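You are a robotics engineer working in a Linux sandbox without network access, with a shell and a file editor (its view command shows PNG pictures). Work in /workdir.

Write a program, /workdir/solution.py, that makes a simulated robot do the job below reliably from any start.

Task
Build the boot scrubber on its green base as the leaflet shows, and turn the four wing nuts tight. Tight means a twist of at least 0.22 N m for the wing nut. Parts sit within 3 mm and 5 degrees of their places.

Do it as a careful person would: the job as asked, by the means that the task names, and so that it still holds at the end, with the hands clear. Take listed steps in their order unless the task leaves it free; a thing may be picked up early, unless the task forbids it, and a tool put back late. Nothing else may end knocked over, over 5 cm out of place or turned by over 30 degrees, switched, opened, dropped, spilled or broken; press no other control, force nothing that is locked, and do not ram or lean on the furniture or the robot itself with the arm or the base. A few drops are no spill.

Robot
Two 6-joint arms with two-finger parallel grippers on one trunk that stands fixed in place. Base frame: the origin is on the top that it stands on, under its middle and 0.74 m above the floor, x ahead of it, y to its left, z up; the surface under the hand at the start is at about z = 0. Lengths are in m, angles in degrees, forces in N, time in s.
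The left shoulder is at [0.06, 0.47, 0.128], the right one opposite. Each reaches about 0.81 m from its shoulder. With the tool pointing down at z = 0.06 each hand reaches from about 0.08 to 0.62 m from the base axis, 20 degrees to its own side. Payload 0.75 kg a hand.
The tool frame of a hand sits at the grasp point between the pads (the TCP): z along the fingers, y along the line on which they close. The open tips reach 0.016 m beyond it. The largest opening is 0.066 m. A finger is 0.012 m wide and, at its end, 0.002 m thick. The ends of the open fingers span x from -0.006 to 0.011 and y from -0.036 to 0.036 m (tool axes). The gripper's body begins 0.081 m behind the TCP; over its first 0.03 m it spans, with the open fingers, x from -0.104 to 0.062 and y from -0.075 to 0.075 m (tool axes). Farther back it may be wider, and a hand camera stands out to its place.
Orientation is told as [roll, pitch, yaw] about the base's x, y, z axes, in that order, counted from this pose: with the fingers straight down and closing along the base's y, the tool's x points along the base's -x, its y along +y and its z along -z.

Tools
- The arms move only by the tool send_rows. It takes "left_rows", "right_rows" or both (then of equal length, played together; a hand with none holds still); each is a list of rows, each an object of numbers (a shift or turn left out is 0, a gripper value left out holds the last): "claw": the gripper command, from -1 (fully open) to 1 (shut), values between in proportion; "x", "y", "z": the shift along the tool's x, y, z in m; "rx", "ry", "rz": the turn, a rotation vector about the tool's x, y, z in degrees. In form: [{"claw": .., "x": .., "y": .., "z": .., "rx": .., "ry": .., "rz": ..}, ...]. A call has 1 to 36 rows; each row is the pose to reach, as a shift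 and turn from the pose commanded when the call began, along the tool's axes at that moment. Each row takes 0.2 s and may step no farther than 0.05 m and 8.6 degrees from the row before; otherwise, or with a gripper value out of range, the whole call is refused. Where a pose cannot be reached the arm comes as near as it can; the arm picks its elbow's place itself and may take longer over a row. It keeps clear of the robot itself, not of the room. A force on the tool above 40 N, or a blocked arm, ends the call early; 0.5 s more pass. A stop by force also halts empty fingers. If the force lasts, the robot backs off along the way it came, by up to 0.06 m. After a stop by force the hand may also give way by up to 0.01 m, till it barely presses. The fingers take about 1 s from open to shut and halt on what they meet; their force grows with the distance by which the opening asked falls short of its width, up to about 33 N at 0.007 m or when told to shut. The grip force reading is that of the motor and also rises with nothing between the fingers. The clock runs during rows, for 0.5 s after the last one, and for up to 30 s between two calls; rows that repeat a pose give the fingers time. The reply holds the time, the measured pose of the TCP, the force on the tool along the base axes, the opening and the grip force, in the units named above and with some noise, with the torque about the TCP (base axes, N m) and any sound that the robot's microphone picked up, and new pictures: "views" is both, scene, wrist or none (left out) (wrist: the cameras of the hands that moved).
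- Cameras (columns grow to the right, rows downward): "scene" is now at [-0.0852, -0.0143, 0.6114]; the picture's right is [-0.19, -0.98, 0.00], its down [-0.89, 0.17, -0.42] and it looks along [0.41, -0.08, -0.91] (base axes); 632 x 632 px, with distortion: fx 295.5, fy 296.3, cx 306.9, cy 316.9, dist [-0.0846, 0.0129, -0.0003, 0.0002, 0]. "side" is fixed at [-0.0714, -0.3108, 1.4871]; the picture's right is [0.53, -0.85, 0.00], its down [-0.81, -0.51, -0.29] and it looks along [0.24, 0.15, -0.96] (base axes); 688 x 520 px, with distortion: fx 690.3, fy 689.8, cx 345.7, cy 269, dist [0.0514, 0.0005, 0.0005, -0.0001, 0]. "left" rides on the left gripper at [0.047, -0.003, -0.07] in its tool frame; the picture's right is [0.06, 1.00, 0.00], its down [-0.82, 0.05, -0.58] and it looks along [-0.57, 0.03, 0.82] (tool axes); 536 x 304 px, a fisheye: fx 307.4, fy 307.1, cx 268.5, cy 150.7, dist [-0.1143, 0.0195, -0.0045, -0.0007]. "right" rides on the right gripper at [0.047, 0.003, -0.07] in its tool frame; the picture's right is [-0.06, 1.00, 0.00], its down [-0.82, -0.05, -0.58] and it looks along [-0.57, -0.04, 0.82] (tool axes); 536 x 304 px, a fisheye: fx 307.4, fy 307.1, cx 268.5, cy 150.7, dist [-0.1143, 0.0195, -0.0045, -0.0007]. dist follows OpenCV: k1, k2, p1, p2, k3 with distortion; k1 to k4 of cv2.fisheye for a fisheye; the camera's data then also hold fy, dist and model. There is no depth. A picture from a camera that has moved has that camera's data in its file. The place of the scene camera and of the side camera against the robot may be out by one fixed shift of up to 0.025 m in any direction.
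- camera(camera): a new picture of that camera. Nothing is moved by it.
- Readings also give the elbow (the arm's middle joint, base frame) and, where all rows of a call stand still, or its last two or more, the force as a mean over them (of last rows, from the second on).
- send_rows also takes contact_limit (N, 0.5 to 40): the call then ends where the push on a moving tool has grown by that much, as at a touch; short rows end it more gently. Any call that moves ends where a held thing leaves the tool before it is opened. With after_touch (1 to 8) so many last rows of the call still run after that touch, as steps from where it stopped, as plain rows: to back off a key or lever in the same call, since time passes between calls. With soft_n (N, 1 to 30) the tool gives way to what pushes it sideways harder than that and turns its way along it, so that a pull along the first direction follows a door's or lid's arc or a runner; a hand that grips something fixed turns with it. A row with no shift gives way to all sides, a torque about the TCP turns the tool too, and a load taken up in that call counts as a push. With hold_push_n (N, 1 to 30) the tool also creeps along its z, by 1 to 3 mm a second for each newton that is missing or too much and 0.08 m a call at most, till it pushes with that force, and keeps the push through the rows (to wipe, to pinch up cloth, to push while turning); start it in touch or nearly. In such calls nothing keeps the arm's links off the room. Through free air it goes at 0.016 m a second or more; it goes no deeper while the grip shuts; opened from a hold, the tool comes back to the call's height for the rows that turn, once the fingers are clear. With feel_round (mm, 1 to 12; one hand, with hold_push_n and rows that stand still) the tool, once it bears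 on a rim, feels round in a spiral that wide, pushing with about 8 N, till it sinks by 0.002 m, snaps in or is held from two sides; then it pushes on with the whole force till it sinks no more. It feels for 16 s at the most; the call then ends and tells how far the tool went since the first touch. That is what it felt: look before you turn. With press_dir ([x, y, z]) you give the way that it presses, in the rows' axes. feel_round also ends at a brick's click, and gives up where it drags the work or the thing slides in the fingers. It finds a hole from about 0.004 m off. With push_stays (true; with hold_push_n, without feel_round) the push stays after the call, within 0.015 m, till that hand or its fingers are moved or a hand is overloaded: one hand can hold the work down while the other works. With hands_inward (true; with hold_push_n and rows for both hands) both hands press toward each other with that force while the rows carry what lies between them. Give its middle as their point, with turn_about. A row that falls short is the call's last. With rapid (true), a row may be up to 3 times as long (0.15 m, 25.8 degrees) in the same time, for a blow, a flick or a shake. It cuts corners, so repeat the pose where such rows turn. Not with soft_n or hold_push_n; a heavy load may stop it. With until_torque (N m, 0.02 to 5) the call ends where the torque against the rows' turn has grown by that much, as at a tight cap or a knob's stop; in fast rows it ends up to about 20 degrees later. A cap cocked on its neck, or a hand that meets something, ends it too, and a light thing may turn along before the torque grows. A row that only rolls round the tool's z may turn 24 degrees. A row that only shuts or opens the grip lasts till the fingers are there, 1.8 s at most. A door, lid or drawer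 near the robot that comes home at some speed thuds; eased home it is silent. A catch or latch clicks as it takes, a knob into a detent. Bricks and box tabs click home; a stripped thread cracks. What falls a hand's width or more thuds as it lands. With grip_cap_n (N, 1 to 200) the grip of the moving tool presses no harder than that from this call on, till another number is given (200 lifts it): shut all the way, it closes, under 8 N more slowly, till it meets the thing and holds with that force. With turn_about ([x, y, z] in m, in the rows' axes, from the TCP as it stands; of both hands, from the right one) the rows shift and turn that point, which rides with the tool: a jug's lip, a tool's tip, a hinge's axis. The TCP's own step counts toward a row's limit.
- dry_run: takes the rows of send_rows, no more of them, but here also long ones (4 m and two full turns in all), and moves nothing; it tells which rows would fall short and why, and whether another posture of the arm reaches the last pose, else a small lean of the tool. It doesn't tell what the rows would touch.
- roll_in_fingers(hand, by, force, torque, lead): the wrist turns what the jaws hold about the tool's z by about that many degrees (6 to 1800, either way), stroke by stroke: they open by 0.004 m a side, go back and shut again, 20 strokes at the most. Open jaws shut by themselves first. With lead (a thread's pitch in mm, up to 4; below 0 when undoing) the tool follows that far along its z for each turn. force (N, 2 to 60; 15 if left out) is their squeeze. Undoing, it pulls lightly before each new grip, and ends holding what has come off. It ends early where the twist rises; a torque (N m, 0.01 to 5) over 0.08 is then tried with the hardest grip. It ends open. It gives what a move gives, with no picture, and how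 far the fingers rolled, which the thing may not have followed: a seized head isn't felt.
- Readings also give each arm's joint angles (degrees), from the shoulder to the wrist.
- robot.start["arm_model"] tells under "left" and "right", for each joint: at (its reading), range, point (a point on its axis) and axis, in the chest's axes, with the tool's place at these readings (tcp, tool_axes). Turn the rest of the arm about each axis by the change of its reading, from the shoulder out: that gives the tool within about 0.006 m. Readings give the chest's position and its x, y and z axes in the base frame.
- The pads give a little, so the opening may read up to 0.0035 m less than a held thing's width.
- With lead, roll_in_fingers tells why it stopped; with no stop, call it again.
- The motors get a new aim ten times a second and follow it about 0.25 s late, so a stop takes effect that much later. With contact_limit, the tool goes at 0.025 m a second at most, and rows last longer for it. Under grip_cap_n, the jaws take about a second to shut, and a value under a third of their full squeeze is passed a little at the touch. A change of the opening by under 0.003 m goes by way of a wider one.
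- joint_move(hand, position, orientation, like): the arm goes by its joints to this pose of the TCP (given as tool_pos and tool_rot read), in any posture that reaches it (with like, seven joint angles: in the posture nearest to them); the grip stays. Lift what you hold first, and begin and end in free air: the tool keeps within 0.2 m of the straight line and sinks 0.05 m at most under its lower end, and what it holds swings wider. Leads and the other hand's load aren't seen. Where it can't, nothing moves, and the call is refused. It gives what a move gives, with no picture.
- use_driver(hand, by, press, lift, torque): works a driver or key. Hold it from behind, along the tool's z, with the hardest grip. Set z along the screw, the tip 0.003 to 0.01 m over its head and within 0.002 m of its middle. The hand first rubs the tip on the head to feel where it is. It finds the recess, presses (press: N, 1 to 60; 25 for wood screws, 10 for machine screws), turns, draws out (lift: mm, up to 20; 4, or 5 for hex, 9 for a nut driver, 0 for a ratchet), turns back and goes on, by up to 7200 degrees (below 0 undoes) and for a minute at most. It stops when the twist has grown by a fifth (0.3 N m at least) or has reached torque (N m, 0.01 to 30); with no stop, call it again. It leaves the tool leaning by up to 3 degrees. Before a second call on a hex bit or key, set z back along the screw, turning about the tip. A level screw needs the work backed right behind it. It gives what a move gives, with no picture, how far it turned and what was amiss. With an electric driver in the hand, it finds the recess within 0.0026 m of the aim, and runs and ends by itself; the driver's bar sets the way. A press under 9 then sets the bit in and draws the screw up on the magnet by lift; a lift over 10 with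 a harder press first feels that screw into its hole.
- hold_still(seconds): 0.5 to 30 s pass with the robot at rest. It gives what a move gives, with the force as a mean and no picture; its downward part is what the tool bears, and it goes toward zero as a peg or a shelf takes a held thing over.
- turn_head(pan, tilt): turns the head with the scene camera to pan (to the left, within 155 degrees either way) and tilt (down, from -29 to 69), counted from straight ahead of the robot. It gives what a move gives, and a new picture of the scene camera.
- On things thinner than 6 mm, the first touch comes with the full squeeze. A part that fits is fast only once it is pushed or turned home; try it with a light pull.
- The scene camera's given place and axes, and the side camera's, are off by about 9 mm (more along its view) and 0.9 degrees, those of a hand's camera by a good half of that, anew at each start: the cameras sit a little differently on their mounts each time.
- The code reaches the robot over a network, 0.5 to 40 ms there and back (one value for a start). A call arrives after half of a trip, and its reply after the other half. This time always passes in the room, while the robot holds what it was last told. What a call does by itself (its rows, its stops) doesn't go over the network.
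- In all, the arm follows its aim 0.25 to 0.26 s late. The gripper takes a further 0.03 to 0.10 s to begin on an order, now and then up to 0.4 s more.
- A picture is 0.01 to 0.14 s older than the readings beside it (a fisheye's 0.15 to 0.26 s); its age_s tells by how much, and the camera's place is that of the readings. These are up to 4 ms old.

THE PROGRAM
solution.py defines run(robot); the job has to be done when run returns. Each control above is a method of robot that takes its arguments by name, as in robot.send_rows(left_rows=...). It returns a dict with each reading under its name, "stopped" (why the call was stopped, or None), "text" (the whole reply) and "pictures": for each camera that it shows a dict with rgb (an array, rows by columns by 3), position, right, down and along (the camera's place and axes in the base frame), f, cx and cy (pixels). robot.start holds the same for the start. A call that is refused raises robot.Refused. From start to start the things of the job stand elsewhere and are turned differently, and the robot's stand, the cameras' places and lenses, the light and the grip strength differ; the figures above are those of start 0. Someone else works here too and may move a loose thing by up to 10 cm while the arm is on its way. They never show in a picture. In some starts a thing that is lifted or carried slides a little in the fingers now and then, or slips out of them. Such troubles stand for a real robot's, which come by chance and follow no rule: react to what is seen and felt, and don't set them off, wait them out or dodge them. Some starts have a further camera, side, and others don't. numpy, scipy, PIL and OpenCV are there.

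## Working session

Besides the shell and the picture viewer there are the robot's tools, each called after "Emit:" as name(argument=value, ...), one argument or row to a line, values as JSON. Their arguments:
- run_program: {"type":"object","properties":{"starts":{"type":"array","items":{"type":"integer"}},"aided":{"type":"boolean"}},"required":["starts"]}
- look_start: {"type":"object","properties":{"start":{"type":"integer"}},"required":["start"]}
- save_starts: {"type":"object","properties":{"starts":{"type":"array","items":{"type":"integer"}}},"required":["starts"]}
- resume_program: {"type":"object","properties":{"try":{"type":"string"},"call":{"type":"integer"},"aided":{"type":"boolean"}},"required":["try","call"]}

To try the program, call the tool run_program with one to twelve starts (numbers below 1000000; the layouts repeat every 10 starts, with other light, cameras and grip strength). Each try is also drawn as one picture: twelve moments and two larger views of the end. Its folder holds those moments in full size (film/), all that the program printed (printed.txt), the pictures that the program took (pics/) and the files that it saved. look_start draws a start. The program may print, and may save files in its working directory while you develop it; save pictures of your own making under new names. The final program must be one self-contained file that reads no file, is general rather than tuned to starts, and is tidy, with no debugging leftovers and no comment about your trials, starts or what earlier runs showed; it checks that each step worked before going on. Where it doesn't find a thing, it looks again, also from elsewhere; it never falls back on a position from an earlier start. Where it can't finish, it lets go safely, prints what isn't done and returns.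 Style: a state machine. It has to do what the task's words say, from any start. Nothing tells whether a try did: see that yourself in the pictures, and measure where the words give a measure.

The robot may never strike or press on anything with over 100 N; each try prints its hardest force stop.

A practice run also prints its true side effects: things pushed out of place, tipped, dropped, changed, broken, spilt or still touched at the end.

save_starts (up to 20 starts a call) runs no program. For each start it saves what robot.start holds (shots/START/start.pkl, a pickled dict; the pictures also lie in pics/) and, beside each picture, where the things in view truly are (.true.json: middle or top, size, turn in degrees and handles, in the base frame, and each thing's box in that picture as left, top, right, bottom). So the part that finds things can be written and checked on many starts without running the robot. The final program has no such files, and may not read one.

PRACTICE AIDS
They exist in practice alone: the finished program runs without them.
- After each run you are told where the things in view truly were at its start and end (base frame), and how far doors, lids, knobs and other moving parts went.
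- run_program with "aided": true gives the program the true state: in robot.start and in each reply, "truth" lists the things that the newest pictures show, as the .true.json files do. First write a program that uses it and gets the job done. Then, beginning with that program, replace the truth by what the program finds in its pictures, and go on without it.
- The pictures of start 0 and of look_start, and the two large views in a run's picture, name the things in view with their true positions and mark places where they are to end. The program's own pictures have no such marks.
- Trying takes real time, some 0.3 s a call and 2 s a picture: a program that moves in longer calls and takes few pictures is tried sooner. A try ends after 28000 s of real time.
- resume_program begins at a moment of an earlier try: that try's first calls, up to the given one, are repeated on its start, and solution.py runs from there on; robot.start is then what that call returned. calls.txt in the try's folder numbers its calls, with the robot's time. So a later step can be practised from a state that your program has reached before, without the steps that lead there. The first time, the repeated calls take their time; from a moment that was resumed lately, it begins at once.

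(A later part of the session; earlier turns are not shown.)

```bash
cd /workdir; cat src/k_plan.py src/h_kinds.py
```

```text
# ---------------------------------------------------------------- choosing the next move

FIRST_TWIST, LAST_TWIST = -140 * DEG, 150 * DEG


class Move:
    """One arm takes a part with a grip to a target pose: a seat on the base, or a spot on the table."""

    def __init__(self, arm, part, grip, target, seat=None, clearing=None, pull=None):
        """`clearing` is a part that this one lies in the way of. With a `pull` it is only drawn that way."""
        self.arm, self.part, self.grip, self.target, self.seat = arm, part, grip, target, seat
        self.clearing, self.pull, self.engaged = clearing, pull, False


class Planner:
    def __init__(self, cell):
        self.cell, self.bench = cell, cell.bench
        self.failed_grips = []

    def hand_room(self, arm, crowd, tools, opening):
        """The least room that the hand has at the poses; below zero if one is out of reach."""
        palms = np.array([backed_off(tool, 0.1)[:3, 3] for tool in tools]) - SHOULDERS[arm.side]
        if not all(map(arm.reaches, tools)) or ((norm(palms[:, :2]) < 0.175) & (palms[:, 2] < 0.03)).any():
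            return -1.0
        return min(crowd.clearance(arm.bodies(joints_for(arm.side, tool), opening)[3:], 8 * MM) for tool in tools)

    def can_take(self, arm, crowd, frame, grip):
        tool = frame @ grip.tool
        if any(norm(gap(tool, failed) * (1, 1, 1, 0.1, 0.1, 0.1)) < 0.012 for failed in self.failed_grips):
            return False
        return self.hand_room(arm, crowd, [tool, backed_off(tool)], grip.opening) > 2.5 * MM

    def hover_height(self, kind, target):
        """How far over its seat a part is brought before it is lowered."""
        return max(kind.peg, 0.05) + 0.014 + FEET - target[2, 3]

    def seatings(self, arm, part, grip, crowd):
        """Where the arm can best set a part held with the grip: (cost, seat, target), or None."""
        kind, found = part.kind, []
        strays = Crowd([other for other in self.bench.strays() if other is not part])
        for seat, spin in itertools.product(self.bench.free_seats(kind), kind.turns):
            target = self.bench.seat_frame(kind, seat) @ spin
            tools = [raised(target @ grip.tool, height) for height in (0, self.hover_height(kind, target))]
            if kind is NUT:
                tools = needed = [arm.leaned(tool) for tool in tools]
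            else:
                needed = [tools[0]] + [rocked(raised(tools[1], 0.005), sign * 3 * DEG) for sign in SIGNS]
            if all(map(arm.reaches, needed)):
                joints = joints_for(arm.side, tools[1])
                stretch = max(0, 45 * DEG - joints[2]) / (10 * DEG)
                twist = joints[5] - arm.offsets[5] - (FIRST_TWIST if kind is NUT else 0)
                found.append((stretch + abs(twist) / (90 * DEG), seat, target, tools))
        for cost, seat, target, tools in sorted(found, key=lambda entry: entry[0]):
            room = self.hand_room(arm, crowd, tools, grip.width + 4 * MM)
            way = [Body(kind.solids, raised(target, height)) for height in np.arange(0, 0.11, 0.02)]
            if room > (3 * MM if kind is SPACER else 0) and strays.clearance(way, 2 * MM) > MM:
                return cost, seat, target
        return None

    def widest_release(self, arm, grip):
        """How far the fingers can open where they are, and on their way up."""
        crowd, tools = Crowd(self.cell.obstacles(arm)), [arm.tool, raised(arm.tool, 0.03)]
        openings = grip.width + np.array([14, 9, 4]) * MM
        return next((opening for opening in openings
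                     if crowd.clearance([body for tool in tools for body in finger_bodies(tool, opening)]) > 1.5 * MM),
                    openings[-1])

    def direct_grips(self, kind):
        return [grip for grip in kind.grips if grip.tilt <= (0 if kind is NUT else 17 * DEG)]

    def direct(self, parts, arms):
        """The best move that takes one of the parts straight to a seat, or None."""
        best = (np.inf, None)
        for part, arm in itertools.product(parts, arms):
            crowd = Crowd(self.cell.obstacles(arm, part))
            for grip in self.direct_grips(part.kind) if part.upright else ():
                tool = part.frame @ grip.tool
                if grip.cost >= best[0] or not arm.reaches(tool):
                    continue
                cost = grip.cost + abs(joints_for(arm.side, tool)[5]) / (150 * DEG)
                if cost < best[0] and self.can_take(arm, crowd, part.frame, grip):
                    seating = self.seatings(arm, part, grip, crowd)
                    if seating and cost + seating[0] < best[0]:
                        best = cost + seating[0], Move(arm, part, grip, seating[2], seating[1])
        return best[1]

    def spot_for(self, arm, part, grip, onward=True, away_from=None):
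        """A pose on the table where the arm can put the part, and from where it can go on to a seat."""
        crowds = {each: Crowd(self.cell.obstacles(each, part)) for each in self.cell.arms}
        things = Crowd(self.bench.bodies(part) + ROOM + [each.bodies()[0] for each in self.cell.arms])
        takers = [(each, hold) for each in self.cell.arms for hold in self.direct_grips(part.kind)[:12]
                  if onward and self.seatings(each, part, hold, crowds[each])]
        spots, room = self.bench.free_spots()
        stretch = [norm(spots - SHOULDERS[each.side]) for each in {arm, *(each for each, _ in takers[:1])}]
        cost = np.maximum(np.max(stretch, 0), 0.42) + 0.2 * norm(spots - part.frame[:3, 3]) - np.minimum(room, 0.08)
        if away_from is not None:
            cost += norm(spots - away_from.frame[:3, 3]) < 0.2
        lean, tool = grip.lean, grip.lean @ grip.tool
        for spot in spots[np.argsort(cost)[:250 if grip in part.kind.rescues else 70]]:
            frames = [flat_pose(*spot, yaw) for yaw in np.arange(0, 360, 22.5) * DEG]
            frames = [frame for frame in frames if arm.reaches(frame @ tool, 5 * DEG)]
            for frame in sorted(frames, key=lambda frame: abs(joints_for(arm.side, frame @ tool)[3:] * (1, 0, 1)).sum()):
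                if (things.clearance([Body(part.solids, frame), Body(part.solids, frame @ lean)], 0.02) >= 0.018
                        and self.can_take(arm, crowds[arm], frame @ lean, grip)
                        and (not onward or any(each.reaches(frame @ hold.tool, 9 * DEG)
                                               and self.can_take(each, crowds[each], frame, hold)
                                               for each, hold in takers))):
                    return frame @ lean
        return None

    def relay(self, parts, arms, clearing=None):
        """A move that brings one of the parts to a better place on the table, or None."""
        takes = [(grip.cost + abs(joints_for(arm.side, part.frame @ grip.tool)[5]) / (150 * DEG), arm, part, grip)
                 for part, arm in itertools.product(parts, arms) for grip in part.grips
                 if arm.reaches(part.frame @ grip.tool)]
        crowds = {(arm, part): Crowd(self.cell.obstacles(arm, part)) for part in parts for arm in arms}
        possible = (take[1:] for take in sorted(takes, key=lambda take: take[0])
                    if self.can_take(take[1], crowds[take[1:3]], take[2].frame, take[3]))
        for arm, part, grip in itertools.islice(possible, 4):
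            target = self.spot_for(arm, part, grip, clearing is None, clearing)
            if target is None and (part.astray or not part.upright):
                target = self.spot_for(arm, part, grip, False)
            if target is not None:
                return Move(arm, part, grip, target, clearing=clearing)
        return None

    def clear_way(self, parts, arms):
        """A move that takes away a loose part which keeps the hands from one of the parts, or None."""
        for part, other in itertools.product(parts, self.bench.parts):
            if other is not part and other.seat is None and Crowd([other]).clearance([part], 0.06) < 0.06:
                crowds = {arm: Crowd([body for body in self.cell.obstacles(arm, part) if body is not other])
                          for arm in arms}
                if any(arm.reaches(part.frame @ grip.tool) and self.can_take(arm, crowds[arm], part.frame, grip)
                       for arm in arms for grip in part.grips):
                    move = self.relay([other], self.cell.arms, part)
                    if move:
                        return move
        return None

    def drag(self, parts, arms):
        """A move that draws one end of a part, which lies too far away to be gripped, toward a shoulder."""
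        for length, part, arm in itertools.product((0.09, 0.06, 0.035), parts, arms):
            if not part.upright or norm(part.frame[:2, 3] - SHOULDERS[arm.side][:2]) < 0.55:
                continue
            crowd, things = Crowd(self.cell.obstacles(arm, part)), Crowd(self.bench.bodies(part) + ROOM)
            for grip in sorted(part.kind.draws, key=lambda grip: grip.tilt):
                tool = part.frame @ grip.tool
                pull = -unit(tool[:3, 2] * (1, 1, 0)) * length
                end = np.sign(grip.tool[0, 3]) * abs(part.kind.holes).max()
                pivot = pose(carry(part.frame, -0.6 * end * X))
                swing = np.cross(part.frame[:3, 0], pull)[2] / (1.6 * end)
                frames = [pivot @ flat_pose(0, 0, 0, swing * done) @ inverse(pivot) @ part.frame for done in (0.5, 1)]
                if (self.hand_room(arm, crowd, [raised(tool, 0.04), tool, pose(pull) @ tool], 0) > MM
                        and things.clearance([Body(part.solids, frame) for frame in frames], 0.01) > 5 * MM):
                    return Move(arm, part, grip, frames[1], pull=pull)
        return None

    def best_move(self, parts, arms, clearing=None):
        """Parts on or close to the base go first: what is built there would soon be in the hand's way."""
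        if clearing is not None:
            return self.relay(parts, arms, clearing)
        close = [part for part in parts if Crowd([self.bench.base]).clearance([part], 0.05) < 0.05]
        ways = [(way, close) for way in (self.direct, self.relay) if len(close) < len(parts)]
        ways += [(way, parts) for way in (self.direct, self.relay, self.clear_way, self.drag)]
        return next(filter(None, (way(some, arms) for way, some in ways)), None)


# ---------------------------------------------------------------- the kinds of part and their places

class Grip:
    """A way to hold a part: the middle of the fingertips goes to `point` (mm, in the part's frame).

    With a `roll` the fingers take a fallen part by its top and bottom, or from below. It is then put down
    with a `lean` (about x, then y), as nearly upright as the hand allows, and tips over by itself."""

    def __init__(self, point, width, slack, yaw, tilt, cost=0.0, roll=0, lean=(0, 0)):
        rolled = turn(X * roll * DEG)
        tip = np.array(point) * MM + rolled @ Z * 5 * MM * abs(np.sin(tilt * DEG))
        self.tool = pose(tip, rolled @ turn(Z * yaw * DEG) @ turn(Y * tilt * DEG) @ DOWN) @ pose(-PAD)
        self.width, self.opening = width * MM, (width + 2 * slack) * MM
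        self.tilt, self.cost = abs(tilt) * DEG, cost + abs(tilt) / 10
        self.lean = pose(rotation=turn(Y * lean[1] * DEG) @ turn(X * lean[0] * DEG))

    def set_over_table(self, solids):
        """Raises the leaning pose till both part and hand clear the table. A drop adds to the cost."""
        tool = self.lean @ self.tool
        part, *hand = (body.corners()[:, 2].min() for body in
                       (Body(solids, self.lean), Body(PALM, tool), *finger_bodies(tool, self.opening)))
        drop = max(0, part - min(hand) + MM)
        self.lean, self.cost = raised(self.lean, drop - part), self.cost + drop / (2 * MM)


def grips(points, width, slack, yaws=(0, 180), roll=0, cost=0):
    return [Grip(point, width, slack, yaw, tilt, cost + 1.5 * rank ** 0.5, roll, (56 * np.sign(roll) - roll, 0))
            for rank, point in enumerate(points) for yaw in yaws
            for tilt in (0, 8, -8, 16, -16, 26, -26, 36, -36, 45, -45)]


def hooks(xs, near, far, z):
    """Shut fingers that reach over a bare end of a part, from either side, to draw it nearer."""
    return [Grip((x, y, z), 0, 0, yaw, -tilt)
            for x in xs for y, yaw in ((far + 10, 90), (near - 10, -90)) for tilt in (36, 44, 52)]


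class Posture:
    """A way in which a part lies, given over a flat pose at which its pattern is to be seen."""

    def __init__(self, pattern, least_score, turned=(0, 0, 0), shift=(0, 0, 0), level=0, yaws=(0,), wobble=0.3):
        """`yaws` are turns that the pattern cannot tell apart; the part may rock about x by `wobble`."""
        self.pattern, self.least_score, self.level = pattern, least_score, level * MM
        self.rest = pose(np.array(shift) * MM, Rotation.from_euler("zyx", turned[::-1], degrees=True).as_matrix())
        self.yaws, self.wobble, self.fallen = np.array(yaws) * DEG, wobble * DEG, any(turned)


class Kind:
    def __init__(self, name, solids, mass, holes, turns, seats, postures, holds, rescues=(), draws=()):
        """`turns` are the yaws that a seat allows; seats are (x, y, z, yaw) on the base.

        `holds` grip the upright part, `rescues` the fallen one, and `draws` hook one that is out of reach."""
        self.name, self.solids, self.mass, self.postures = name, solids, mass, postures
        self.holes = np.outer(holes, X) * MM
        self.peg = (PIN_TOP if seats[0][2] < PIN_TOP else STUD_TOP) * MM
        self.turns = [flat_pose(0, 0, 0, yaw * DEG) for yaw in turns]
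        corners = np.concatenate([solid.corners for solid in solids if solid.material not in (HOLE, RIDGE)])
        flip = pose(Z * corners[:, 2].max(), turn(Y * np.pi))
        self.likenesses = [frame for spin in self.turns for frame in (spin, flip @ spin)
                           if norm(carry(frame, corners)[:, None] - corners).min(1).max() < MM]
        self.seats = [flat_pose(x * MM, y * MM, z * MM, yaw * DEG) for x, y, z, yaw in seats]
        self.grips, self.rescues, self.draws = sorted(holds, key=lambda grip: grip.cost), rescues, draws
        for grip in rescues:
            grip.set_over_table(solids)


def sole_kind(name, colour, y):
    return Kind(name + " sole brush", sole_brush(colour), 0.07, (-68, 68), (0, 180), [(0, a * y, 6, 0) for a in SIGNS],
                [Posture(sole_pattern(colour), 0.4), Posture(fallen_sole_pattern(colour), 0.4, (-90, 0, 0), (0, 0, 14), wobble=4)],
                grips([(0, 0, 4)] + [(x, 0, 7) for x in (0, 36, -36, 64, -64)], 28, 7),
                grips([(x * a, 3, 8) for x in (60, 74) for a in SIGNS], 16, 7, roll=90)
                + grips([(x, 3, 22.5) for x in (0, 30, -30)], 45, 6, roll=90, cost=6)
                + grips([(x, 0, 12) for x in (0, 36, -36, 64, -64)], 28, 7, roll=180), hooks((-68, 68), -14, 14, 6))


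ROUND = range(0, 360, 30)
BLACK_SOLE, RED_SOLE = sole_kind("black", BLACK, 69), sole_kind("red", RED, 23)
BAR = Kind("scraper bar", SCRAPER_BAR, 0.2, (-112, 112), (0,), [(68 * a, 0, 22, -90 * a) for a in SIGNS],
           [Posture(BAR_PATTERN, 0.35, yaws=(0, 180)), Posture(FALLEN_BAR_PATTERN, 0.35, (-90, 0, 0), (0, -13, 13), yaws=(0, 180))],
           grips([(x, 11.5, 14) for x in (0, 40, -40, 72, -72)], 3, 9),
           grips([(x, 2, 2) for x in (0, 40, -40)], 4, 6, roll=90)
           + grips([(x, 0, 10) for x in (0, 40, -40)], 26, 7, roll=180, cost=3), hooks((-110, 110), -9, 9, -1))
SPACER = Kind("spacer tube", SPACER_TUBE, 0.02, (0,), ROUND, [(x, y, 26, 0) for x, y in STUDS],
              [Posture(SPACER_PATTERN, 0.3), Posture(FALLEN_SPACER_PATTERN, 0.3, (0, 90, 0), (-17.5, 0, 10.9), yaws=range(0, 180, 30))],
              grips([(0, 0, 16)], 21.8, 8, ROUND),
              [Grip((3, 0, z), 21.8, 8, 90 - 90 * a, -a * tilt, 0, flip, (flip, max(tilt - 58, 0)))
               for z, flip in ((17, 0), (18, 180)) for a in SIGNS for tilt in (45, 58, 68, 76)])
SIDE = Kind("side brush", SIDE_BRUSH, 0.16, (-68, 68), (0,), [(0, 112 * a, 61, 90 + 90 * a) for a in SIGNS],
            [Posture(SIDE_PATTERN, 0.45), Posture(FALLEN_SIDE_PATTERN, 0.45, (90, 0, 0), (0, 20, 17))],
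            grips([(64 * a, 0, z) for z in (18, 30) for a in SIGNS], 34, 7),
            grips([(66 * a, -5, 20) for a in SIGNS], 40, 7, roll=-90)
            + grips([(x, 5, 20) for x in (0, 40, -40)], 40, 7, roll=90), hooks((-70, 70), -17, 17, 30))
STRIP = Kind("cover strip", COVER_STRIP, 0.04, (-68, 68), (0, 180), [(0, 112 * a, 101, 0) for a in SIGNS],
             [Posture(STRIP_PATTERN, 0.55, level=level) for level in (0, RACK_TOP)],
             grips([(x, 0, 1.5) for x in (0, 24, -24, 56, -56)], 28, 6),
             grips([(x, 2, 4) for x in (0, 40, -40)], 8, 7, roll=90), hooks((-68, 68), -14, 14, 0))
NUT = Kind("wing nut", WING_NUT, 0.02, (0,), ROUND, [(x, y, 109, 0) for x, y in STUDS],
           [Posture(NUT_PATTERN, 0.45, yaws=range(0, 180, 30)),
            *(Posture(NUT_PATTERN, 0.35, (-90, 0, roll), (0, -7, 8.4), yaws=ROUND, wobble=3) for roll in (-22, 22)),
            Posture(NUT_PATTERN, 0.35, (180, 0, 0), (0, 0, 19), yaws=range(0, 180, 30))],
           grips([(0, 0, 3)], 17.5, 7),
           grips([(0, 3, 6)], 12, 4, roll=90) + [Grip((0, 0, 11), 17.5, 7, yaw, tilt, 0, 180, (180, -2 * tilt * a))
                                                 for yaw, a in ((0, 1), (180, -1)) for tilt in (-42, 42)])
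STEPS = ((RED_SOLE, BLACK_SOLE), (BAR,), (SPACER,), (SIDE,), (STRIP,), (NUT,))
SEARCH_ORDER = (SIDE, RED_SOLE, BLACK_SOLE, STRIP, BAR, SPACER, NUT)


class Part(Body):
    """A part that is `astray` has fallen, and may lie in any way on or against other things."""

    def __init__(self, kind, frame):
        super().__init__(kind.solids, frame)
        self.kind, self.seat, self.astray = kind, None, False

    @property
    def upright(self):
        return self.frame[2, 2] > 0.9

    @property
    def grips(self):
        if self.astray:
            return [*self.kind.grips, *self.kind.rescues]
        return self.kind.grips if self.upright else self.kind.rescues

    def come_to_rest(self, frame):
        """Takes on a measured pose; of those that look alike, the one nearest to a known posture."""
        ups = np.array([posture.rest[2, :3] for posture in self.kind.postures])
        self.frame = max((frame @ likeness for likeness in self.kind.likenesses), key=lambda each: (ups @ each[2, :3]).max())

    def is_among(self, parts, radius):
        return any(part.kind is self.kind and norm(part.frame[:2, 3] - self.frame[:2, 3]) < radius for part in parts)
```

```bash
cd /workdir; cat src/i_bench.py; cat src/g_arm.py
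```

```text
# ---------------------------------------------------------------- what is known of the bench

WALL, LEAST_SUPPORT = 0.765, 0.3
TABLE_TOP = [box((-100, 900), (-900, 900), (-23, -3), TABLE, False)]
ROOM = [Body([box((WALL / MM, 800), (-900, 900), (0, 700), CLUTTER, False)], pose()), Body(POLE, pose())]


class Bench:
    def __init__(self):
        self.base, self.leaflet, self.racks, self.parts, self.ruled_out = None, [], [], [], []
        self.head_shift, self.head_turn = np.zeros(3), np.eye(3)
        self.unexplained, self.upset = np.zeros((0, 3)), set()

    def bodies(self, without=None):
        return ([self.base] * (self.base is not None) + self.leaflet + self.racks
                + [part for part in self.parts if part is not without])

    def seated(self):
        return [part for part in self.parts if part.seat is not None]

    def loose(self, kind):
        return [part for part in self.parts if part.kind is kind and part.seat is None]

    def strays(self):
        return [part for part in self.parts if part.astray]

    def free_seats(self, kind):
        taken = [part.seat for part in self.parts if part.kind is kind]
        return [seat for seat in range(len(kind.seats)) if seat not in taken]

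    def seat_frame(self, kind, seat):
        return self.base.frame @ kind.seats[seat]

    def find_base(self, view):
        """Finds the base in a picture whose camera is not yet known well. True if it is there."""
        score, frame = Ground([view]).best(BASE_PATTERN, FEET)
        if score < 0.5:
            return False
        base = Body(BASE, flat_pose(*frame[:3, 3], wrap(yaw_of(frame), np.pi)))
        support = fit([(view, base, [base])], [Belief([base], 0.02, np.array([2, 2, 5]) * DEG)], (8, 5, 3, 2))
        if share(support) < 0.4:
            return False
        self.base = Body(BASE, flat_pose(*base.frame[:2, 3], FEET, yaw_of(base.frame)))
        view.frame = self.base.frame @ inverse(base.frame) @ view.frame
        return True

    def learn_head(self, view):
        self.head_shift, self.head_turn = view.eye - view.given[:3, 3], view.given[:3, :3].T @ view.frame[:3, :3]

    def head_frame(self, view):
        return pose(view.given[:3, 3] + self.head_shift, view.given[:3, :3] @ self.head_turn)

    def place_head(self, view):
        """Finds the pose of the head's camera. Returns the support that the base gives to it."""
        view.frame = self.head_frame(view)
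        built = [self.base] + self.seated()
        return fit([(view, self.base, built)], [Belief([view], 4 * MM, 0.4 * DEG)], (4, 3, 2))

    def track_base(self, view, reach, step, least):
        """Looks for the base within reach of its place, and moves it there with all that is on it."""
        start, base = self.base.frame, Body(BASE, self.base.frame)
        search_pose([(view, base, [base] + self.seated())], start, (reach, reach, 0, 0, 0, reach / 0.2),
                    (step,) * 5 + (step / 0.12,))
        built = [base] + [Body(part.solids, base.frame @ inverse(start) @ part.frame) for part in self.seated()]
        belief = Belief(built, (step, step, 1e-5), (1e-4, 1e-4, step / 0.12))
        found = share(fit([(view, base, built)], [belief], (4, 3, 2))) > least
        for body in [self.base] + self.seated() if found else ():
            body.frame = base.frame @ inverse(start) @ body.frame
        return found

    def find_leaflet(self, views):
        score, frame = Ground(views).best(LEAFLET_PATTERN, yaws=np.arange(-44, 45, 2) * DEG)
        if score > 0.5:
            self.leaflet = [Body(LEAFLET, frame)]
            fit([(view, *self.leaflet, self.leaflet) for view in views],
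                [Belief(self.leaflet, (0.015, 0.015, 1e-4), np.array([0.1, 1, 4]) * DEG)], (8, 5, 3))

    def rule_out(self, part):
        """Forgets a part that is not where it was thought to be."""
        self.parts.remove(part)
        self.ruled_out.append(part)

    def postures(self, kind):
        return [posture for posture in kind.postures if kind in self.upset or not posture.fallen]

    def take_stock(self, views, whole_table=True):
        """Finds the loose parts. Wide pictures replace what was known of them, near ones add to it."""
        former = [part for part in self.parts if part.seat is None and not part.astray and whole_table]
        self.parts = [part for part in self.parts if part not in former]
        ground = Ground(views)
        ground.explain(self.leaflet + ROOM, 4)
        ground.crop_to_table()
        ground.explain([self.base] + self.parts)
        for kind in SEARCH_ORDER:
            wanted = len(self.free_seats(kind))
            while 0 < wanted and len(self.loose(kind)) < wanted + 2 * (kind is NUT):
                postures = self.postures(kind)[:1 if kind is NUT else None]
                score, frame, posture = max(((*ground.best(posture.pattern, posture.level), posture)
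                                             for posture in postures), key=lambda match: match[0])
                if score < posture.least_score * (1 if whole_table else 0.85):
                    break
                part = Part(kind, frame @ posture.rest)
                ground.explain([part])
                if not part.is_among(self.ruled_out, 0.015) and part.corners()[:, 0].max() < WALL:
                    self.parts.append(part)
            for part in former:
                if part.kind is kind and len(self.loose(kind)) < wanted and not part.is_among(self.parts, 0.03):
                    self.parts.append(part)
        if not self.racks and len(self.loose(STRIP)) == 2:
            self.racks = [Body(RACK, flattened(part.frame)) for part in self.loose(STRIP)]
        if whole_table:
            strange = ~np.isin(ground.layer(4 * MM), (TABLE, CLUTTER, PAPER)).reshape(ground.shape)
            cells = ground.cells[ndimage.binary_opening(strange, np.ones((3, 3))).ravel()]
            self.unexplained = np.c_[cells, np.zeros(len(cells))]

    def still_there(self, view, part):
        """Checks a part's measured place in a picture from close above it, and refines it."""
        scene, start = self.bodies(), part.frame
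        sightings, small = [(view, part, scene)], len(part.kind.holes) == 1
        if small:
            search_pose(sightings, pose(start[:3, 3]), (3 * MM, 3 * MM, 0, 0, 0, 24 * DEG), (0.75 * MM,) * 5 + (2 * DEG,))
        belief = Belief([part], np.array([1, 1, 0.5]) * MM, np.array([0.1, 0.1, 4 if small else 1]) * DEG,
                        pose(part.frame[:3, 3]))
        support = fit(sightings, [belief], (3, 2) if small else (8, 5, 3, 2))
        colours = 0.3 if part.kind in (BAR, NUT) else agreement(view, part, scene)
        if support[0, 1] < 12 and colours > 0.5:
            part.frame = start
            return True
        if share(support) > 0.3 and colours > 0.2 and norm(gap(part.frame, start)[:3]) < 5 * MM:
            return True
        part.frame = start
        return False

    def try_posture(self, view, part, posture, flat):
        """Fits the part in a posture near a flat pose. Returns the support that it finds, and its pose."""
        kind, trial = part.kind, Part(part.kind, flat @ posture.rest)
        sightings = [(view, trial, self.bodies(part) + [trial])]
        span, swing = (0.012, 15 * DEG) if len(kind.holes) == 1 else (0.012, 1.4 * posture.pattern.yaw_step)
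        search_pose(sightings, flat, (span, span, 0, 0, 0, swing * (kind is not SPACER or posture.fallen)),
                    (1.2 * MM,) * 5 + (swing / 4,))
        pivot = trial.frame @ inverse(posture.rest)
        belief = Belief([trial], np.array([3, 3, 1]) * MM, (posture.wobble, 0.3 * DEG, 6 * DEG), pivot)
        return share(fit(sightings, [belief], (6, 4, 3, 2))), trial.frame

    def pinpoint(self, view, part):
        """Measures a loose part in a hand's picture. False if it is not near its place."""
        kind, centre = part.kind, part.frame[:3, 3]
        radius = 0.06 if kind in self.upset else 0.03
        ground = Ground([view], centre, radius + 0.17, 2 * MM)
        alike = (kind, BLACK_SOLE) if kind is SPACER else (kind,)
        ground.explain([body for body in self.bodies(part) if getattr(body, "kind", kind) in alike], 0)
        trials = []
        for posture in self.postures(kind):
            reach = radius + norm(posture.pattern.anchor)
            score, flat = ground.best(posture.pattern, posture.level, lambda cells: norm(cells - centre[:2]) < reach)
            if score < 0.7 * posture.least_score or norm(flat[:2, 3] - centre[:2]) > radius:
                if kind is not BAR or posture.fallen:
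                    continue
                flat = flattened(part.frame)
            trials += [self.try_posture(view, part, posture, flat @ flat_pose(0, 0, 0, yaw)) for yaw in posture.yaws]
        support, frame = max(trials, key=lambda pair: pair[0], default=(0, None))
        if support >= LEAST_SUPPORT:
            part.frame = frame
        return support >= LEAST_SUPPORT

    def find_on_pegs(self, view, part, target):
        """Looks for the part anywhere between its seat and the tops of its pegs. True if it is there."""
        kind, scene = part.kind, self.bodies(part)
        travel = kind.peg + self.base.frame[2, 3] - target[2, 3]
        belief = Belief([view], 1 * MM, 0.2 * DEG)
        fit([(view, self.base, scene)], [belief], (4, 3, 2))
        trials = []
        for height, yaw in itertools.product(np.arange(0, travel, 0.008), kind.postures[0].yaws if kind is NUT else [0]):
            trial = Part(kind, target @ flat_pose(0, 0, height, yaw))
            sightings = [(view, trial, scene + [trial])]
            search_pose(sightings, trial.frame, (0, 0, 0.005, 0, 5 * DEG * (len(kind.holes) > 1), 15 * DEG * (kind is NUT)),
                        (1, 1, MM, 1, 0.7 * DEG, 4 * DEG))
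            belief = Belief([trial], np.array([0.5, 0.5, 2]) * MM, np.array([1, 1, 6 if kind is NUT else 0.3]) * DEG)
            trials.append((share(fit(sightings, [belief], (4, 3, 2))), trial.frame))
        support, frame = max(trials, key=lambda pair: pair[0])
        if support >= 0.5:
            part.frame = frame
        return support >= 0.5

    def trace(self, views, part, radius):
        """Finds a fallen part, within the radius of its place, in pictures from several sides. True if it is there."""
        scene, trials = self.bodies(part), []
        for view in views:
            fit([(view, self.base, scene)], [Belief([view], 1 * MM, 0.2 * DEG)], (4, 3, 2))
        traces = Traces(views, scene + ROOM + [Body(TABLE_TOP, pose())])
        for score, frame in traces.best_poses(part.solids, part.frame[:3, 3], radius)[:6]:
            trial = Part(part.kind, frame)
            support = fit([(view, trial, scene + [trial]) for view in views],
                          [Belief([trial], 4 * MM, 6 * DEG)], (10, 7, 5, 3, 2))
            trials.append((min(share(support), 2 * score), trial.frame))
        support, frame = max(trials, key=lambda pair: pair[0])
        if support > 0.4:
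            part.come_to_rest(frame)
        return support > 0.4

    def free_spots(self):
        """Places on the table that are clear of all known things, with the room around each."""
        spots = np.array(list(itertools.product(np.arange(0.08, 0.5, 0.02), np.arange(-0.4, 0.41, 0.025), [0.0])))
        room = np.full(len(spots), np.inf)
        for solid, back, wire in Crowd(self.bodies() + ROOM).pieces:
            room = np.minimum(room, solid.distance(carry(back, spots + Z * max(wire[:, 2].min(), 0))))
        if len(self.unexplained):
            room = np.minimum(room, norm(spots[:, None] - self.unexplained[::3]).min(1))
        return spots[room > 0.035], room[room > 0.035]


# ---------------------------------------------------------------- driving one arm

WIDE_OPEN, EMPTY = 0.066, 1.5 * MM
PAD = np.array([3.6, 0, 16]) * MM
FRICTION = np.array([0.26, 0, 0, 0.15, 0.1, 0.15]) * DEG
SAG_PER_TORQUE, FRICTION_PER_SAG = 0.155 * DEG, 0.64
JOINT_SIGNS = {"left": np.array([-1, 1, 1, -1, 1, -1]), "right": np.ones(6)}


class Setback(Exception):
    """A step did not work out; the state machine decides how to go on."""


def between(start, end, fractions):
    step = gap(end, start)
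    return [nudged(start, step * fraction) for fraction in fractions]


def eased(count):
    """Fractions of a way that start and end gently."""
    return (1 - np.cos(np.linspace(0, np.pi, int(np.ceil(count * np.pi / 2)) + 2)[1:])) / 2


class Arm:
    """Knows where an arm truly is, and brings it to a pose in spite of its soft joints."""

    def __init__(self, robot, side):
        self.robot, self.side = robot, side
        self.lens = View(robot.start["pictures"][side])
        self.given_mount = inverse(read_pose(robot.start, side)) @ self.lens.given
        self.mount, self.calibration, self.correction = self.given_mount, np.zeros(6), np.zeros(6)
        self.finger_sighting, self.base_sightings = None, []
        self.load, self.trim = 0.0, np.zeros((2, 6))
        self.shut = False
        self.note(robot.start)
        self.lose_aim()

    def note(self, reply):
        self.reply, self.opening = reply, reply[self.side + "_opening"]
        self.reading = joints_for(self.side, read_pose(reply, self.side))

    def lose_aim(self):
        """After a stop the commanded pose is only known roughly."""
        self.aim, self.aim_age = self.reading + self.lag_band(self.reading).mean(0), np.inf

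    def correct(self, tool=None):
        """Takes the hand to be at the pose where it was seen; with none, goes by the calibration alone."""
        self.correction = 0 if tool is None else joints_for(self.side, tool) - self.reading - self.calibration

    @property
    def offsets(self):
        return self.calibration + self.correction

    @property
    def joints(self):
        return self.reading + self.offsets

    @property
    def tool(self):
        return tool_pose(self.side, self.joints)

    def effort(self, tool, start=None):
        """Roughly the seconds that the way to a pose takes."""
        change = abs(joints_for(self.side, tool) - (self.joints if start is None else start))
        return (change / DEG / (20, 20, 20, 30, 30, 30)).max()

    def bodies(self, joints=None, opening=None):
        return arm_bodies(self.side, self.joints if joints is None else joints,
                          self.opening if opening is None else opening)

    def reaches(self, tool, margin=2 * DEG):
        reading = joints_for(self.side, tool) - self.offsets
        return bool(((reading > LOWEST + margin) & (reading < HIGHEST - margin)).all())

    def leaned(self, tool):
        """The pose, leaned about the fingertips as little as it takes to be within easy reach."""
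        tip = carry(tool, PAD)
        axis = np.cross(unit((tip - SHOULDERS[self.side]) * (1, 1, 0)), Z)
        for angle in np.arange(0, 8, 0.25) * DEG:
            result = pose(tip, turn(axis * angle)) @ pose(-tip) @ tool
            if joints_for(self.side, result)[2] - self.offsets[2] > 33 * DEG:
                break
        return result

    def look(self):
        view = View(self.robot.camera(camera=self.side)["pictures"][self.side])
        self.reading = joints_for(self.side, view.given @ inverse(self.given_mount))
        view.frame, view.screens = self.tool @ self.mount, finger_bodies(self.tool, self.opening)
        return view

    def imagine(self, tool):
        """The camera as it would stand with the open hand at a pose; its picture is not to be used."""
        self.lens.frame, self.lens.screens = tool @ self.mount, finger_bodies(tool, WIDE_OPEN)
        return self.lens

    def lag_band(self, joints):
        """By how much the command has to lead a joint that moves down (first row) or up."""
        links = link_poses(self.side, joints)
        outward = links[0][:3, 0]
        elbow, wrist, tool = ((links[i][:3, 3] - SHOULDERS[self.side]) @ outward for i in (2, 4, 6))
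        moments = 0.86 * wrist + (0.41 + self.load) * tool + np.array([0.81, -1.27 - self.load]) * elbow
        sag = np.r_[0, -SAG_PER_TORQUE * 9.81 * moments, 0, 0, 0]
        friction = FRICTION + FRICTION_PER_SAG * abs(sag)
        return sag + np.outer(SIGNS, friction) + self.trim

    def send(self, aims, opening=None, **options):
        """Sends commanded joint angles as rows. Returns why the call was stopped, if it was."""
        back = inverse(tool_pose(self.side, self.aim))
        rows = []
        for aim in aims:
            step = (gap(back @ tool_pose(self.side, aim), pose()) / (1, 1, 1, DEG, DEG, DEG)).round(6)
            rows.append(dict(zip(("x", "y", "z", "rx", "ry", "rz"), map(float, step))))
        if opening is not None:
            rows[0]["claw"] = float(np.clip(1 - 2 * opening / WIDE_OPEN, -1, 1))
            self.shut = opening == 0
        self.note(self.robot.send_rows(**{self.side + "_rows": rows}, **options))
        self.aim, self.aim_age = aims[-1], self.aim_age + 1
        if "left the tool" in (self.reply["stopped"] or ""):
            self.shut = False
        if self.reply["stopped"] or any("out of reach" in key for key in self.reply):
            self.lose_aim()
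        return self.reply["stopped"]

    def play(self, path, opening=None, free=True, **options):
        """Follows true joint angles. A move through free air also teaches how the joints lag."""
        if np.isnan(path).any():
            raise Setback("a pose is out of reach")
        last, (low, high) = self.reading, self.lag_band(self.reading)
        slack = np.clip((self.aim - last - low) / np.maximum(high - low, 1e-4), 0, 1)
        aims, speed = [self.aim], 3 if options.get("rapid") else 1
        for joints in np.array(path) - self.offsets:
            slack = np.clip(slack + (joints - last) / (0.12 * DEG), 0, 1)
            low, high = self.lag_band(joints)
            aim, last = joints + low + slack * (high - low), joints
            aims += list(np.linspace(aims[-1], aim, int(self.stride(aims[-1], aim) / speed) + 2)[1:])
        for first in range(1, len(aims), 36):
            if self.aim is not aims[first - 1]:
                return "out of reach"
            if self.send(aims[first:first + 36], opening, **options):
                return self.reply["stopped"]
        if free:
            short = np.clip(last - self.reading, -0.5 * DEG, 0.5 * DEG)
            gain = 0.35 + 0.08 * np.array([slack < 0.2, slack > 0.8])
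            self.trim = np.clip(0.95 * self.trim + gain * short, -0.8 * DEG, 0.8 * DEG)
        return None

    def stride(self, start, end):
        """The length of a move, in the longest rows that the robot takes."""
        rates = np.array([jacobian(self.side, joints) @ (end - start) for joints in np.linspace(start, end, 3)])
        return max(norm(rates[:, :3]).max() / 0.047, norm(rates[:, 3:]).max() / (8.2 * DEG))

    def glide(self, tool, speed=0.1, **options):
        """Moves in a straight line."""
        if self.aim_age == np.inf and options.get("free", True):
            self.renew_aim()
        step = gap(tool, self.tool)
        count = max(norm(step[:3]) / (0.2 * speed), norm(step[3:]) / (6.5 * DEG))
        poses = between(self.tool, tool, eased(count)) + [tool]
        return self.play([joints_for(self.side, frame) for frame in poses], **options)

    def swing(self, waypoints, **options):
        """Moves through free air by the joints."""
        if self.aim_age > 8:
            self.renew_aim()
        path = [self.joints]
        for joints in waypoints:
            start = path[-1]
            path += [start + (joints - start) * fraction for fraction in eased(1.13 * self.stride(start, joints))]
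        return self.play(path[1:] + path[-1:], **options)

    def renew_aim(self):
        """Rows count from the commanded pose, of which one slowly loses track; this tells it anew."""
        frame = tool_pose(self.side, self.aim)
        angles = Rotation.from_matrix(frame[:3, :3] @ DOWN).as_euler("xyz", degrees=True)
        like = np.insert(self.aim * JOINT_SIGNS[self.side] / DEG, 2, 0)
        with contextlib.suppress(self.robot.Refused):
            self.note(self.robot.joint_move(hand=self.side, position=frame[:3, 3].tolist(),
                                            orientation=angles.tolist(), like=like.tolist()))
            self.aim_age = np.inf if self.reply["stopped"] else 0

    def miss(self, tool, points):
        return norm((carry(tool, points) - carry(self.tool, points)) * (1, 1, 0.4)).max()

    def settle(self, tool, points, tolerance, tries=4):
        """Corrects the pose till the given points of the tool's frame are near enough to their places."""
        for _ in range(tries):
            if self.miss(tool, points) < tolerance or self.glide(tool, 0.01, contact_limit=15):
                break
        return self.miss(tool, points)

    def set_opening(self, opening):
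        self.send([self.aim], opening)
        return self.opening
```

```bash
cd /workdir; cat dev/dbg.py | head -150; cat dev/rec.py; cat dev/e13.py; cat dev/e10.py
```

```text
from lib import *
SC=np.array([1e3,1e3,1e3,1/DEG,1/DEG,1/DEG])
_log=[None]; CALLS=[0]; NOW=[0.0]; TRUTH={}; _n=[0]
def log(*a):
    if _log[0] is None: _log[0]=open('log.txt','a')
    print('[%d %.0f c%.0f]'%(CALLS[0],NOW[0],time.process_time()),*[np.round(x,2) if isinstance(x,(np.ndarray,float)) else x for x in a],file=_log[0],flush=True)
class Spy:
    def __init__(s,robot): s._r=robot; s.start=robot.start; s.Refused=robot.Refused; s.last=robot.start
    def __getattr__(s,name):
        f=getattr(s._r,name)
        def g(**k):
            r=f(**k); CALLS[0]+=1; NOW[0]=r.get('time_s',NOW[0]); s.last=r
            if r.get('truth'): TRUTH['now']=r['truth']
            t=r.get('text','')
            if r.get('stopped') or 'out of reach' in t or any(not a.startswith(('left','right','chest','pictures','truth','text','head','time_s','stopped','taken','stops so far')) for a in r): log('!!',name,(r.get('stopped') or '')[:90],{a:b for a,b in r.items() if not a.startswith(('left','right','chest','pictures','truth','text','head','time_s','stopped','stops so far'))},[a for a in r if 'reach' in a])
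            return r
        return g
def overlay(view,bodies,scene,scale=1.0):
    im=cv2.resize(np.ascontiguousarray(view.rgb[...,::-1]),None,fx=scale,fy=scale,interpolation=cv2.INTER_CUBIC)
    for b in bodies:
        e=Edges(view,b,scene)
        if not len(e.points): continue
        off,tr=e.search(2)
        for p,o,t in zip(e.pixels,off,tr):
            c=(0,255,0) if t>0.25 and abs(o)<0.5 else (0,255,255) if t>0.25 and abs(o)<1 else (0,0,255) if t>0.25 else (255,0,255)
            q=(p+0.5)*scale-0.5; cv2.circle(im,(int(q[0]*8),int(q[1]*8)),6,c,-1,cv2.LINE_AA,3)
    return im
def snap(tag,ims):
    h=max(i.shape[0] for i in ims); name='d%03d_%d_%s.jpg'%(CALLS[0],_n[0],tag); _n[0]=(_n[0]+1)%10
    cv2.imwrite(name,np.hstack([np.pad(i,((0,h-i.shape[0]),(0,0),(0,0))) for i in ims]),[1,90]); return name
_fit=fit
def fit(sightings,beliefs,reaches=(6,3,2)):
    s=_fit(sightings,beliefs,reaches); tag=sys._getframe(1).f_code.co_name
    if tag not in ('place_head','find_leaflet','sight_fingers'):
        V=list(dict.fromkeys(v for v,_,_ in sightings))
        name=snap(tag,[overlay(v,[b for w,b,_ in sightings if w is v],[c for w,_,c in sightings if w is v][0],1.5) for v in V])
    else: name=tag
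    if tag!='place_head': log('   fit',name,' '.join('%.0f/%.0f'%tuple(x) for x in s),*['| '+' '.join('%.1f'%x for x in b.strain()*b.sigma*SC) for b in beliefs])
    return s
def truth_of(part):
    name=part.kind.name.split()[-2:]; c=carry(part.frame,(lambda p:(p.min(0)+p.max(0))/2)(np.concatenate([s.corners for s in part.solids])))
    T=[t for t in TRUTH.get('now',[]) if name[0] in t['name']]
    if not T: return 'no truth'
    t=min(T,key=lambda t:norm(np.array(t['centre'])-c))
    return 'truth-est %s yaw %.1f'%(((np.array(t['centre'])-c)*1e3).round(1),wrap(t['yaw']*DEG-yaw_of(part.frame),np.pi/2)/DEG)
def save_state(b):
    c=b.cell; B=b.bench
    pickle.dump(dict(arms=[(a.calibration,a.mount,a.trim,a.finger_sighting,a.base_sightings) for a in b.arms],base=B.base.frame,leaf=[l.frame for l in B.leaflet],head=(B.head_shift,B.head_turn),
        parts=[(p.kind.name,p.frame,p.seat) for p in B.parts],astray=[p.astray for p in B.parts],racks=[r.frame for r in B.racks],upset=[k.name for k in B.upset],unexplained=B.unexplained,step=None if b.surveyed_for is None else [k.name for k in b.surveyed_for],calls=CALLS[0]),open('state_%d.pkl'%CALLS[0],'wb'))
def load_state(b,path):
    S=pickle.load(open(path,'rb')); B=b.bench; CALLS[0]=S['calls']
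    for a,s in zip(b.arms,S['arms']): a.calibration,a.mount,a.trim,a.finger_sighting,a.base_sightings=s; a.lose_aim()
    B.base=Body(BASE,S['base']); B.leaflet=[Body(LEAFLET,f) for f in S['leaf']]; B.head_shift,B.head_turn=S['head']; B.parts=[]
    for n,f,seat in S['parts']:
        p=Part([k for k in SEARCH_ORDER if k.name==n][0],f); p.seat=seat; B.parts.append(p)
    for p,a in zip(B.parts,S.get('astray',[])): p.astray=a
    b.surveyed_for=[k for k in SEARCH_ORDER if k.name in S['step']] if isinstance(S['step'],list) else None; b.ready=True
    B.upset={k for k in SEARCH_ORDER if k.name in S.get('upset',[])}; B.racks=[Body(RACK,flattened(f)) for f in S.get('racks',[])]; B.unexplained=S.get('unexplained',B.unexplained)
def wrap_log(cls,name,after):
    f=getattr(cls,name)
    def g(self,*a,**k):
        r=f(self,*a,**k); after(self,r,*a,**k); return r
    g.__name__=name; setattr(cls,name,g)
def _glide(arm,r,tool,*a,**k):
    if VERBOSE: log('     glide',arm.side[0],'z %.1f'%(tool[2,3]*1e3),'err',(gap(arm.tool,tool)*SC).round(1),'F',arm.reply[arm.side+'_wrist_force'],'o %.1f'%(arm.opening*1e3),'STOP' if r else '')
VERBOSE=True
wrap_log(Arm,'glide',_glide)
wrap_log(Cell,'survey',lambda c,r,*a,**k:log('stock',' '.join('%s(%d,%d)'%(p.kind.name[:3],*(p.frame[:2,3]*1e3)) for p in c.bench.parts if p.seat is None)))
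wrap_log(Cell,'adjust',lambda c,r:log('adjust',r,c.bench.base.frame[:3,3]*1e3,yaw_of(c.bench.base.frame)/DEG))
wrap_log(Builder,'measure_held',lambda b,r,**k:log('  held %.2f'%r,b.watching,'from target',(gap(b.move.part.frame,b.move.target)*SC).round(1),'in hand',(gap(inverse(b.move.grip.tool@b.cell.held[b.move.arm][1]),pose())*SC).round(1)))
_ag=agreement
def agreement(view,body,scene):
    a=_ag(view,body,scene); log('   agree %.2f'%a,sys._getframe(1).f_code.co_name); return a
MOVES=[]
_send=Arm.send
def send(arm,aims,opening=None,**o):
    before=(NOW[0],arm.aim,arm.reading,arm.aim_age<np.inf); r=_send(arm,aims,opening,**o)
    MOVES.append((arm.side,before,np.array(aims,np.float32),NOW[0],arm.reading,arm.load,bool(r),sys._getframe(1).f_locals.get('free',False),sys._getframe(1).f_locals.get('last'),arm.trim.copy(),o)); return r
Arm.send=send
def drive(robot,resume=None,until=None,prepare=None):
    import traceback
    robot=Spy(robot); t=time.time()
    if resume and 'left' not in robot.start.get('pictures',{}) or resume and 'right' not in robot.start['pictures'] or resume and 'left_tool_pos' not in robot.start:
        r=dict(robot._r.hold_still(seconds=0.5)); r['pictures']={s:robot._r.camera(camera=s)['pictures'][s] for s in SHOULDERS}; robot.start=r
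    b=Builder(robot); state=b.get_ready
    if resume: load_state(b,resume); b.cell.adjust(); CALLS[0]+=3; state=b.choose
    if prepare: prepare(b)
    while state:
        name=state.__name__
        if name=='choose': save_state(b)
        if until and until(b,name): break
        m=b.move; log('==',name,*([m.arm.side,m.part.kind.name,'seat',m.seat,'tilt %.0f'%(m.grip.tilt/DEG),'at',(m.part.frame[:3,3]*1e3).round(),round(yaw_of(m.part.frame)/DEG),'to',(m.target[:2,3]*1e3).round()] if name in('inspect','grasp','draw_near') else []))
        def logged():
            try: return state()
            except Exception as e:
                log('SETBACK',name,repr(e),'' if isinstance(e,Setback) else traceback.format_exc()); raise
        logged.__name__=name
        try:
            if name in('finish','report'): state=b.advance(state)
            else: state=b.advance(logged)
        except Exception: print('CRASH',traceback.format_exc()[-300:]); break
    print('t %.0f calls %d'%(NOW[0],CALLS[0]))
    log('real %.0f'%(time.time()-t)); pickle.dump(MOVES,open('moves.pkl','wb')); return b
wrap_log(Builder,'twist_torque',lambda b,r:log('    torque',r,'J6 %.1f'%(b.move.arm.reading[5]/DEG),'z %.1f'%((b.move.arm.tool@inverse(b.move.grip.tool)-b.move.target)[2,3]*1e3),'o %.1f'%(b.move.arm.opening*1e3),'F',b.move.arm.reply[b.move.arm.side+'_wrist_force']))
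wrap_log(Bench,'still_there',lambda B,r,*a:log('  still_there',r))
wrap_log(Bench,'pinpoint',lambda B,r,v,p,*a:log('  pinpoint',r,(p.frame[:3,3]*1e3).round(1),round(yaw_of(p.frame)/DEG,1)))
wrap_log(Builder,'on_pegs',lambda b,r:log('  on_pegs',r))
wrap_log(Builder,'feel_around',lambda b,r,*a:log('  FEEL',a))
wrap_log(Arm,'set_opening',lambda a,r,o:log('     open',a.side[0],'%.1f -> %.1f'%(o*1e3,r*1e3)))
wrap_log(Cell,'go_and_see',lambda c,r,arm,*a,**k:log('  go_and_see',arm.side[0],r))
_trace=Bench.trace
def trace(B,views,part,radius):
    pickle.dump(dict(views=[(dict(rgb=v.rgb,f=v.focal[0],fy=v.focal[1],cx=v.centre[0],cy=v.centre[1],dist=v.dist,model='fisheye',position=v.eye,right=v.frame[:3,0],down=v.frame[:3,1],along=v.frame[:3,2]),[(_SOL.index(id(s.solids)),s.frame) for s in v.screens]) for v in views],
        base=B.base.frame,leaf=[l.frame for l in B.leaflet],racks=[r.frame for r in B.racks],parts=[(p.kind.name,p.frame,p.seat) for p in B.parts if p is not part],part=(part.kind.name,part.frame),radius=radius),open('hunt_%d.pkl'%CALLS[0],'wb'))
    r=_trace(B,views,part,radius); log('  TRACE',part.kind.name,r,len(views),(part.frame[:3,3]*1e3).round(),'up',part.frame[2,:3]); return r
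SOLIDS=[FINGERS[-1],FINGERS[1],ARM_FOOT,*ARM_LINKS,PALM]; _SOL=[id(s) for s in SOLIDS]
Bench.trace=trace
wrap_log(Bench,'track_base',lambda B,r,*a:log('  track_base',r,B.base.frame[:3,3]*1e3,yaw_of(B.base.frame)/DEG))
from lib import *
import re,types
START=pickle.load(open('/workdir/shots/0/start.pkl','rb')) if os.path.exists('/workdir/shots/0/start.pkl') else pickle.load(open(sorted(glob.glob('/workdir/shots/*/start.pkl'))[0],'rb'))
class FakeRobot:
    start=START
    class Refused(Exception): pass
def builder_at(run,call):
    """a Builder with the last saved state before the call"""
    fs=sorted((int(re.findall(r'\d+',os.path.basename(f))[0]),f) for f in glob.glob('/workdir/runs/%s/state_*.pkl'%run))
    f=[f for n,f in fs if n<=call][-1]; S=pickle.load(open(f,'rb')); b=Builder(FakeRobot()); B=b.bench
    for a,s in zip(b.arms,S['arms']): a.calibration,a.mount,a.trim,a.finger_sighting,a.base_sightings=s
    M=pickle.load(open('/workdir/runs/%s/moves.pkl'%run,'rb')) if os.path.exists('/workdir/runs/%s/moves.pkl'%run) else []
    for a in b.arms:
        first=[m for m in M if m[0]==a.side]
        if first and first[0][1][0]<40:
            a.lens=View(load_pic('/workdir/runs/%s/pics/000_%s.png'%(run,a.side))); a.given_mount=inverse(tool_pose(a.side,first[0][1][2]))@a.lens.given
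    B.base=Body(BASE,S['base']); B.leaflet=[Body(LEAFLET,f) for f in S['leaf']]; B.head_shift,B.head_turn=S['head']; B.parts=[]
    for n,f,seat in S['parts']:
        p=Part([k for k in SEARCH_ORDER if k.name==n][0],f); p.seat=seat; B.parts.append(p)
    B.racks=[Body(RACK,flattened(f)) for f in S.get('racks',[])]; B.unexplained=S.get('unexplained',B.unexplained); B.upset={k for k in SEARCH_ORDER if k.name in S.get('upset',[])}
    return b
_P={}
def view_at(b,run,call,opening=WIDE_OPEN):
    if run not in _P: _P[run]=pics_of(run)[0]
    f=_P[run][call]; side=os.path.basename(f)[:-4].split('_')[1]; v=View(load_pic(f))
    if side=='scene':
        b.bench.place_head(v); return v,None
    arm=b.arms[side=='right']; arm.reading=joints_for(side,v.given@inverse(arm.given_mount)); arm.opening=opening
    v.frame,v.screens=arm.tool@arm.mount,finger_bodies(arm.tool,opening); return v,arm
def loglines(run):
    for l in open('/workdir/runs/%s/log.txt'%run):
        m=re.match(r'\[(\d+) (\d+) c\d+\] (.*)',l)
        if m: yield int(m[1]),int(m[2]),m[3]
def nums(s): return [float(x) for x in re.findall(r'-?\d+\.?\d*(?:e-?\d+)?',s)]
from dbg import *
PLANS=[['sole','sole','side','strip'],['bar','spacer','side','nut'],['sole','side','spacer','nut'],['sole','bar','side','strip']]
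def run(robot):
    import re,zlib
    seed=zlib.crc32(np.asarray(robot.start['pictures']['scene']['rgb']).tobytes()); rng=np.random.default_rng(seed)
    plan=list(PLANS[seed%4]); log('PLAN',plan); travel=Cell.travel
    def dropping(cell,arm,tool,opening=None):
        word=arm in cell.held and sys._getframe(1).f_code.co_name=='bring' and [w for w in plan if w in cell.held[arm][0].kind.name]
        if word and (rng.random()<0.5 or len(cell.bench.free_seats(cell.held[arm][0].kind))==1):
            plan.remove(word[0]); route=cell.route(arm,joints_for(arm.side,tool))
            f=rng.uniform(0.55,1) if rng.random()<0.7 else rng.uniform(0,0.3)
            if route:
                pts=np.array([arm.joints,*route]); s=np.r_[0,np.cumsum([norm(gap(tool_pose(arm.side,a),tool_pose(arm.side,b))[:3]) for a,b in zip(pts,pts[1:])])]
                stop=np.array([np.interp(f*s[-1],s,pts[:,j]) for j in range(6)])
                arm.swing([p for p,d in zip(pts[1:],s[1:]) if d<f*s[-1]]+[stop])
                log('DROP',word[0],'f %.2f'%f,(arm.tool[:3,3]*1e3).round(),'from base',(carry(inverse(cell.bench.base.frame),arm.tool[:3,3])*1e3).round())
                arm.set_opening(arm.opening+0.006); arm.set_opening(0); arm.shut=False
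                raise Setback('dropped on purpose')
        return travel(cell,arm,tool,opening)
    Cell.travel=dropping
    drive(robot)
from dbg import *
RESUME=None
def run(robot): drive(robot,RESUME)
```

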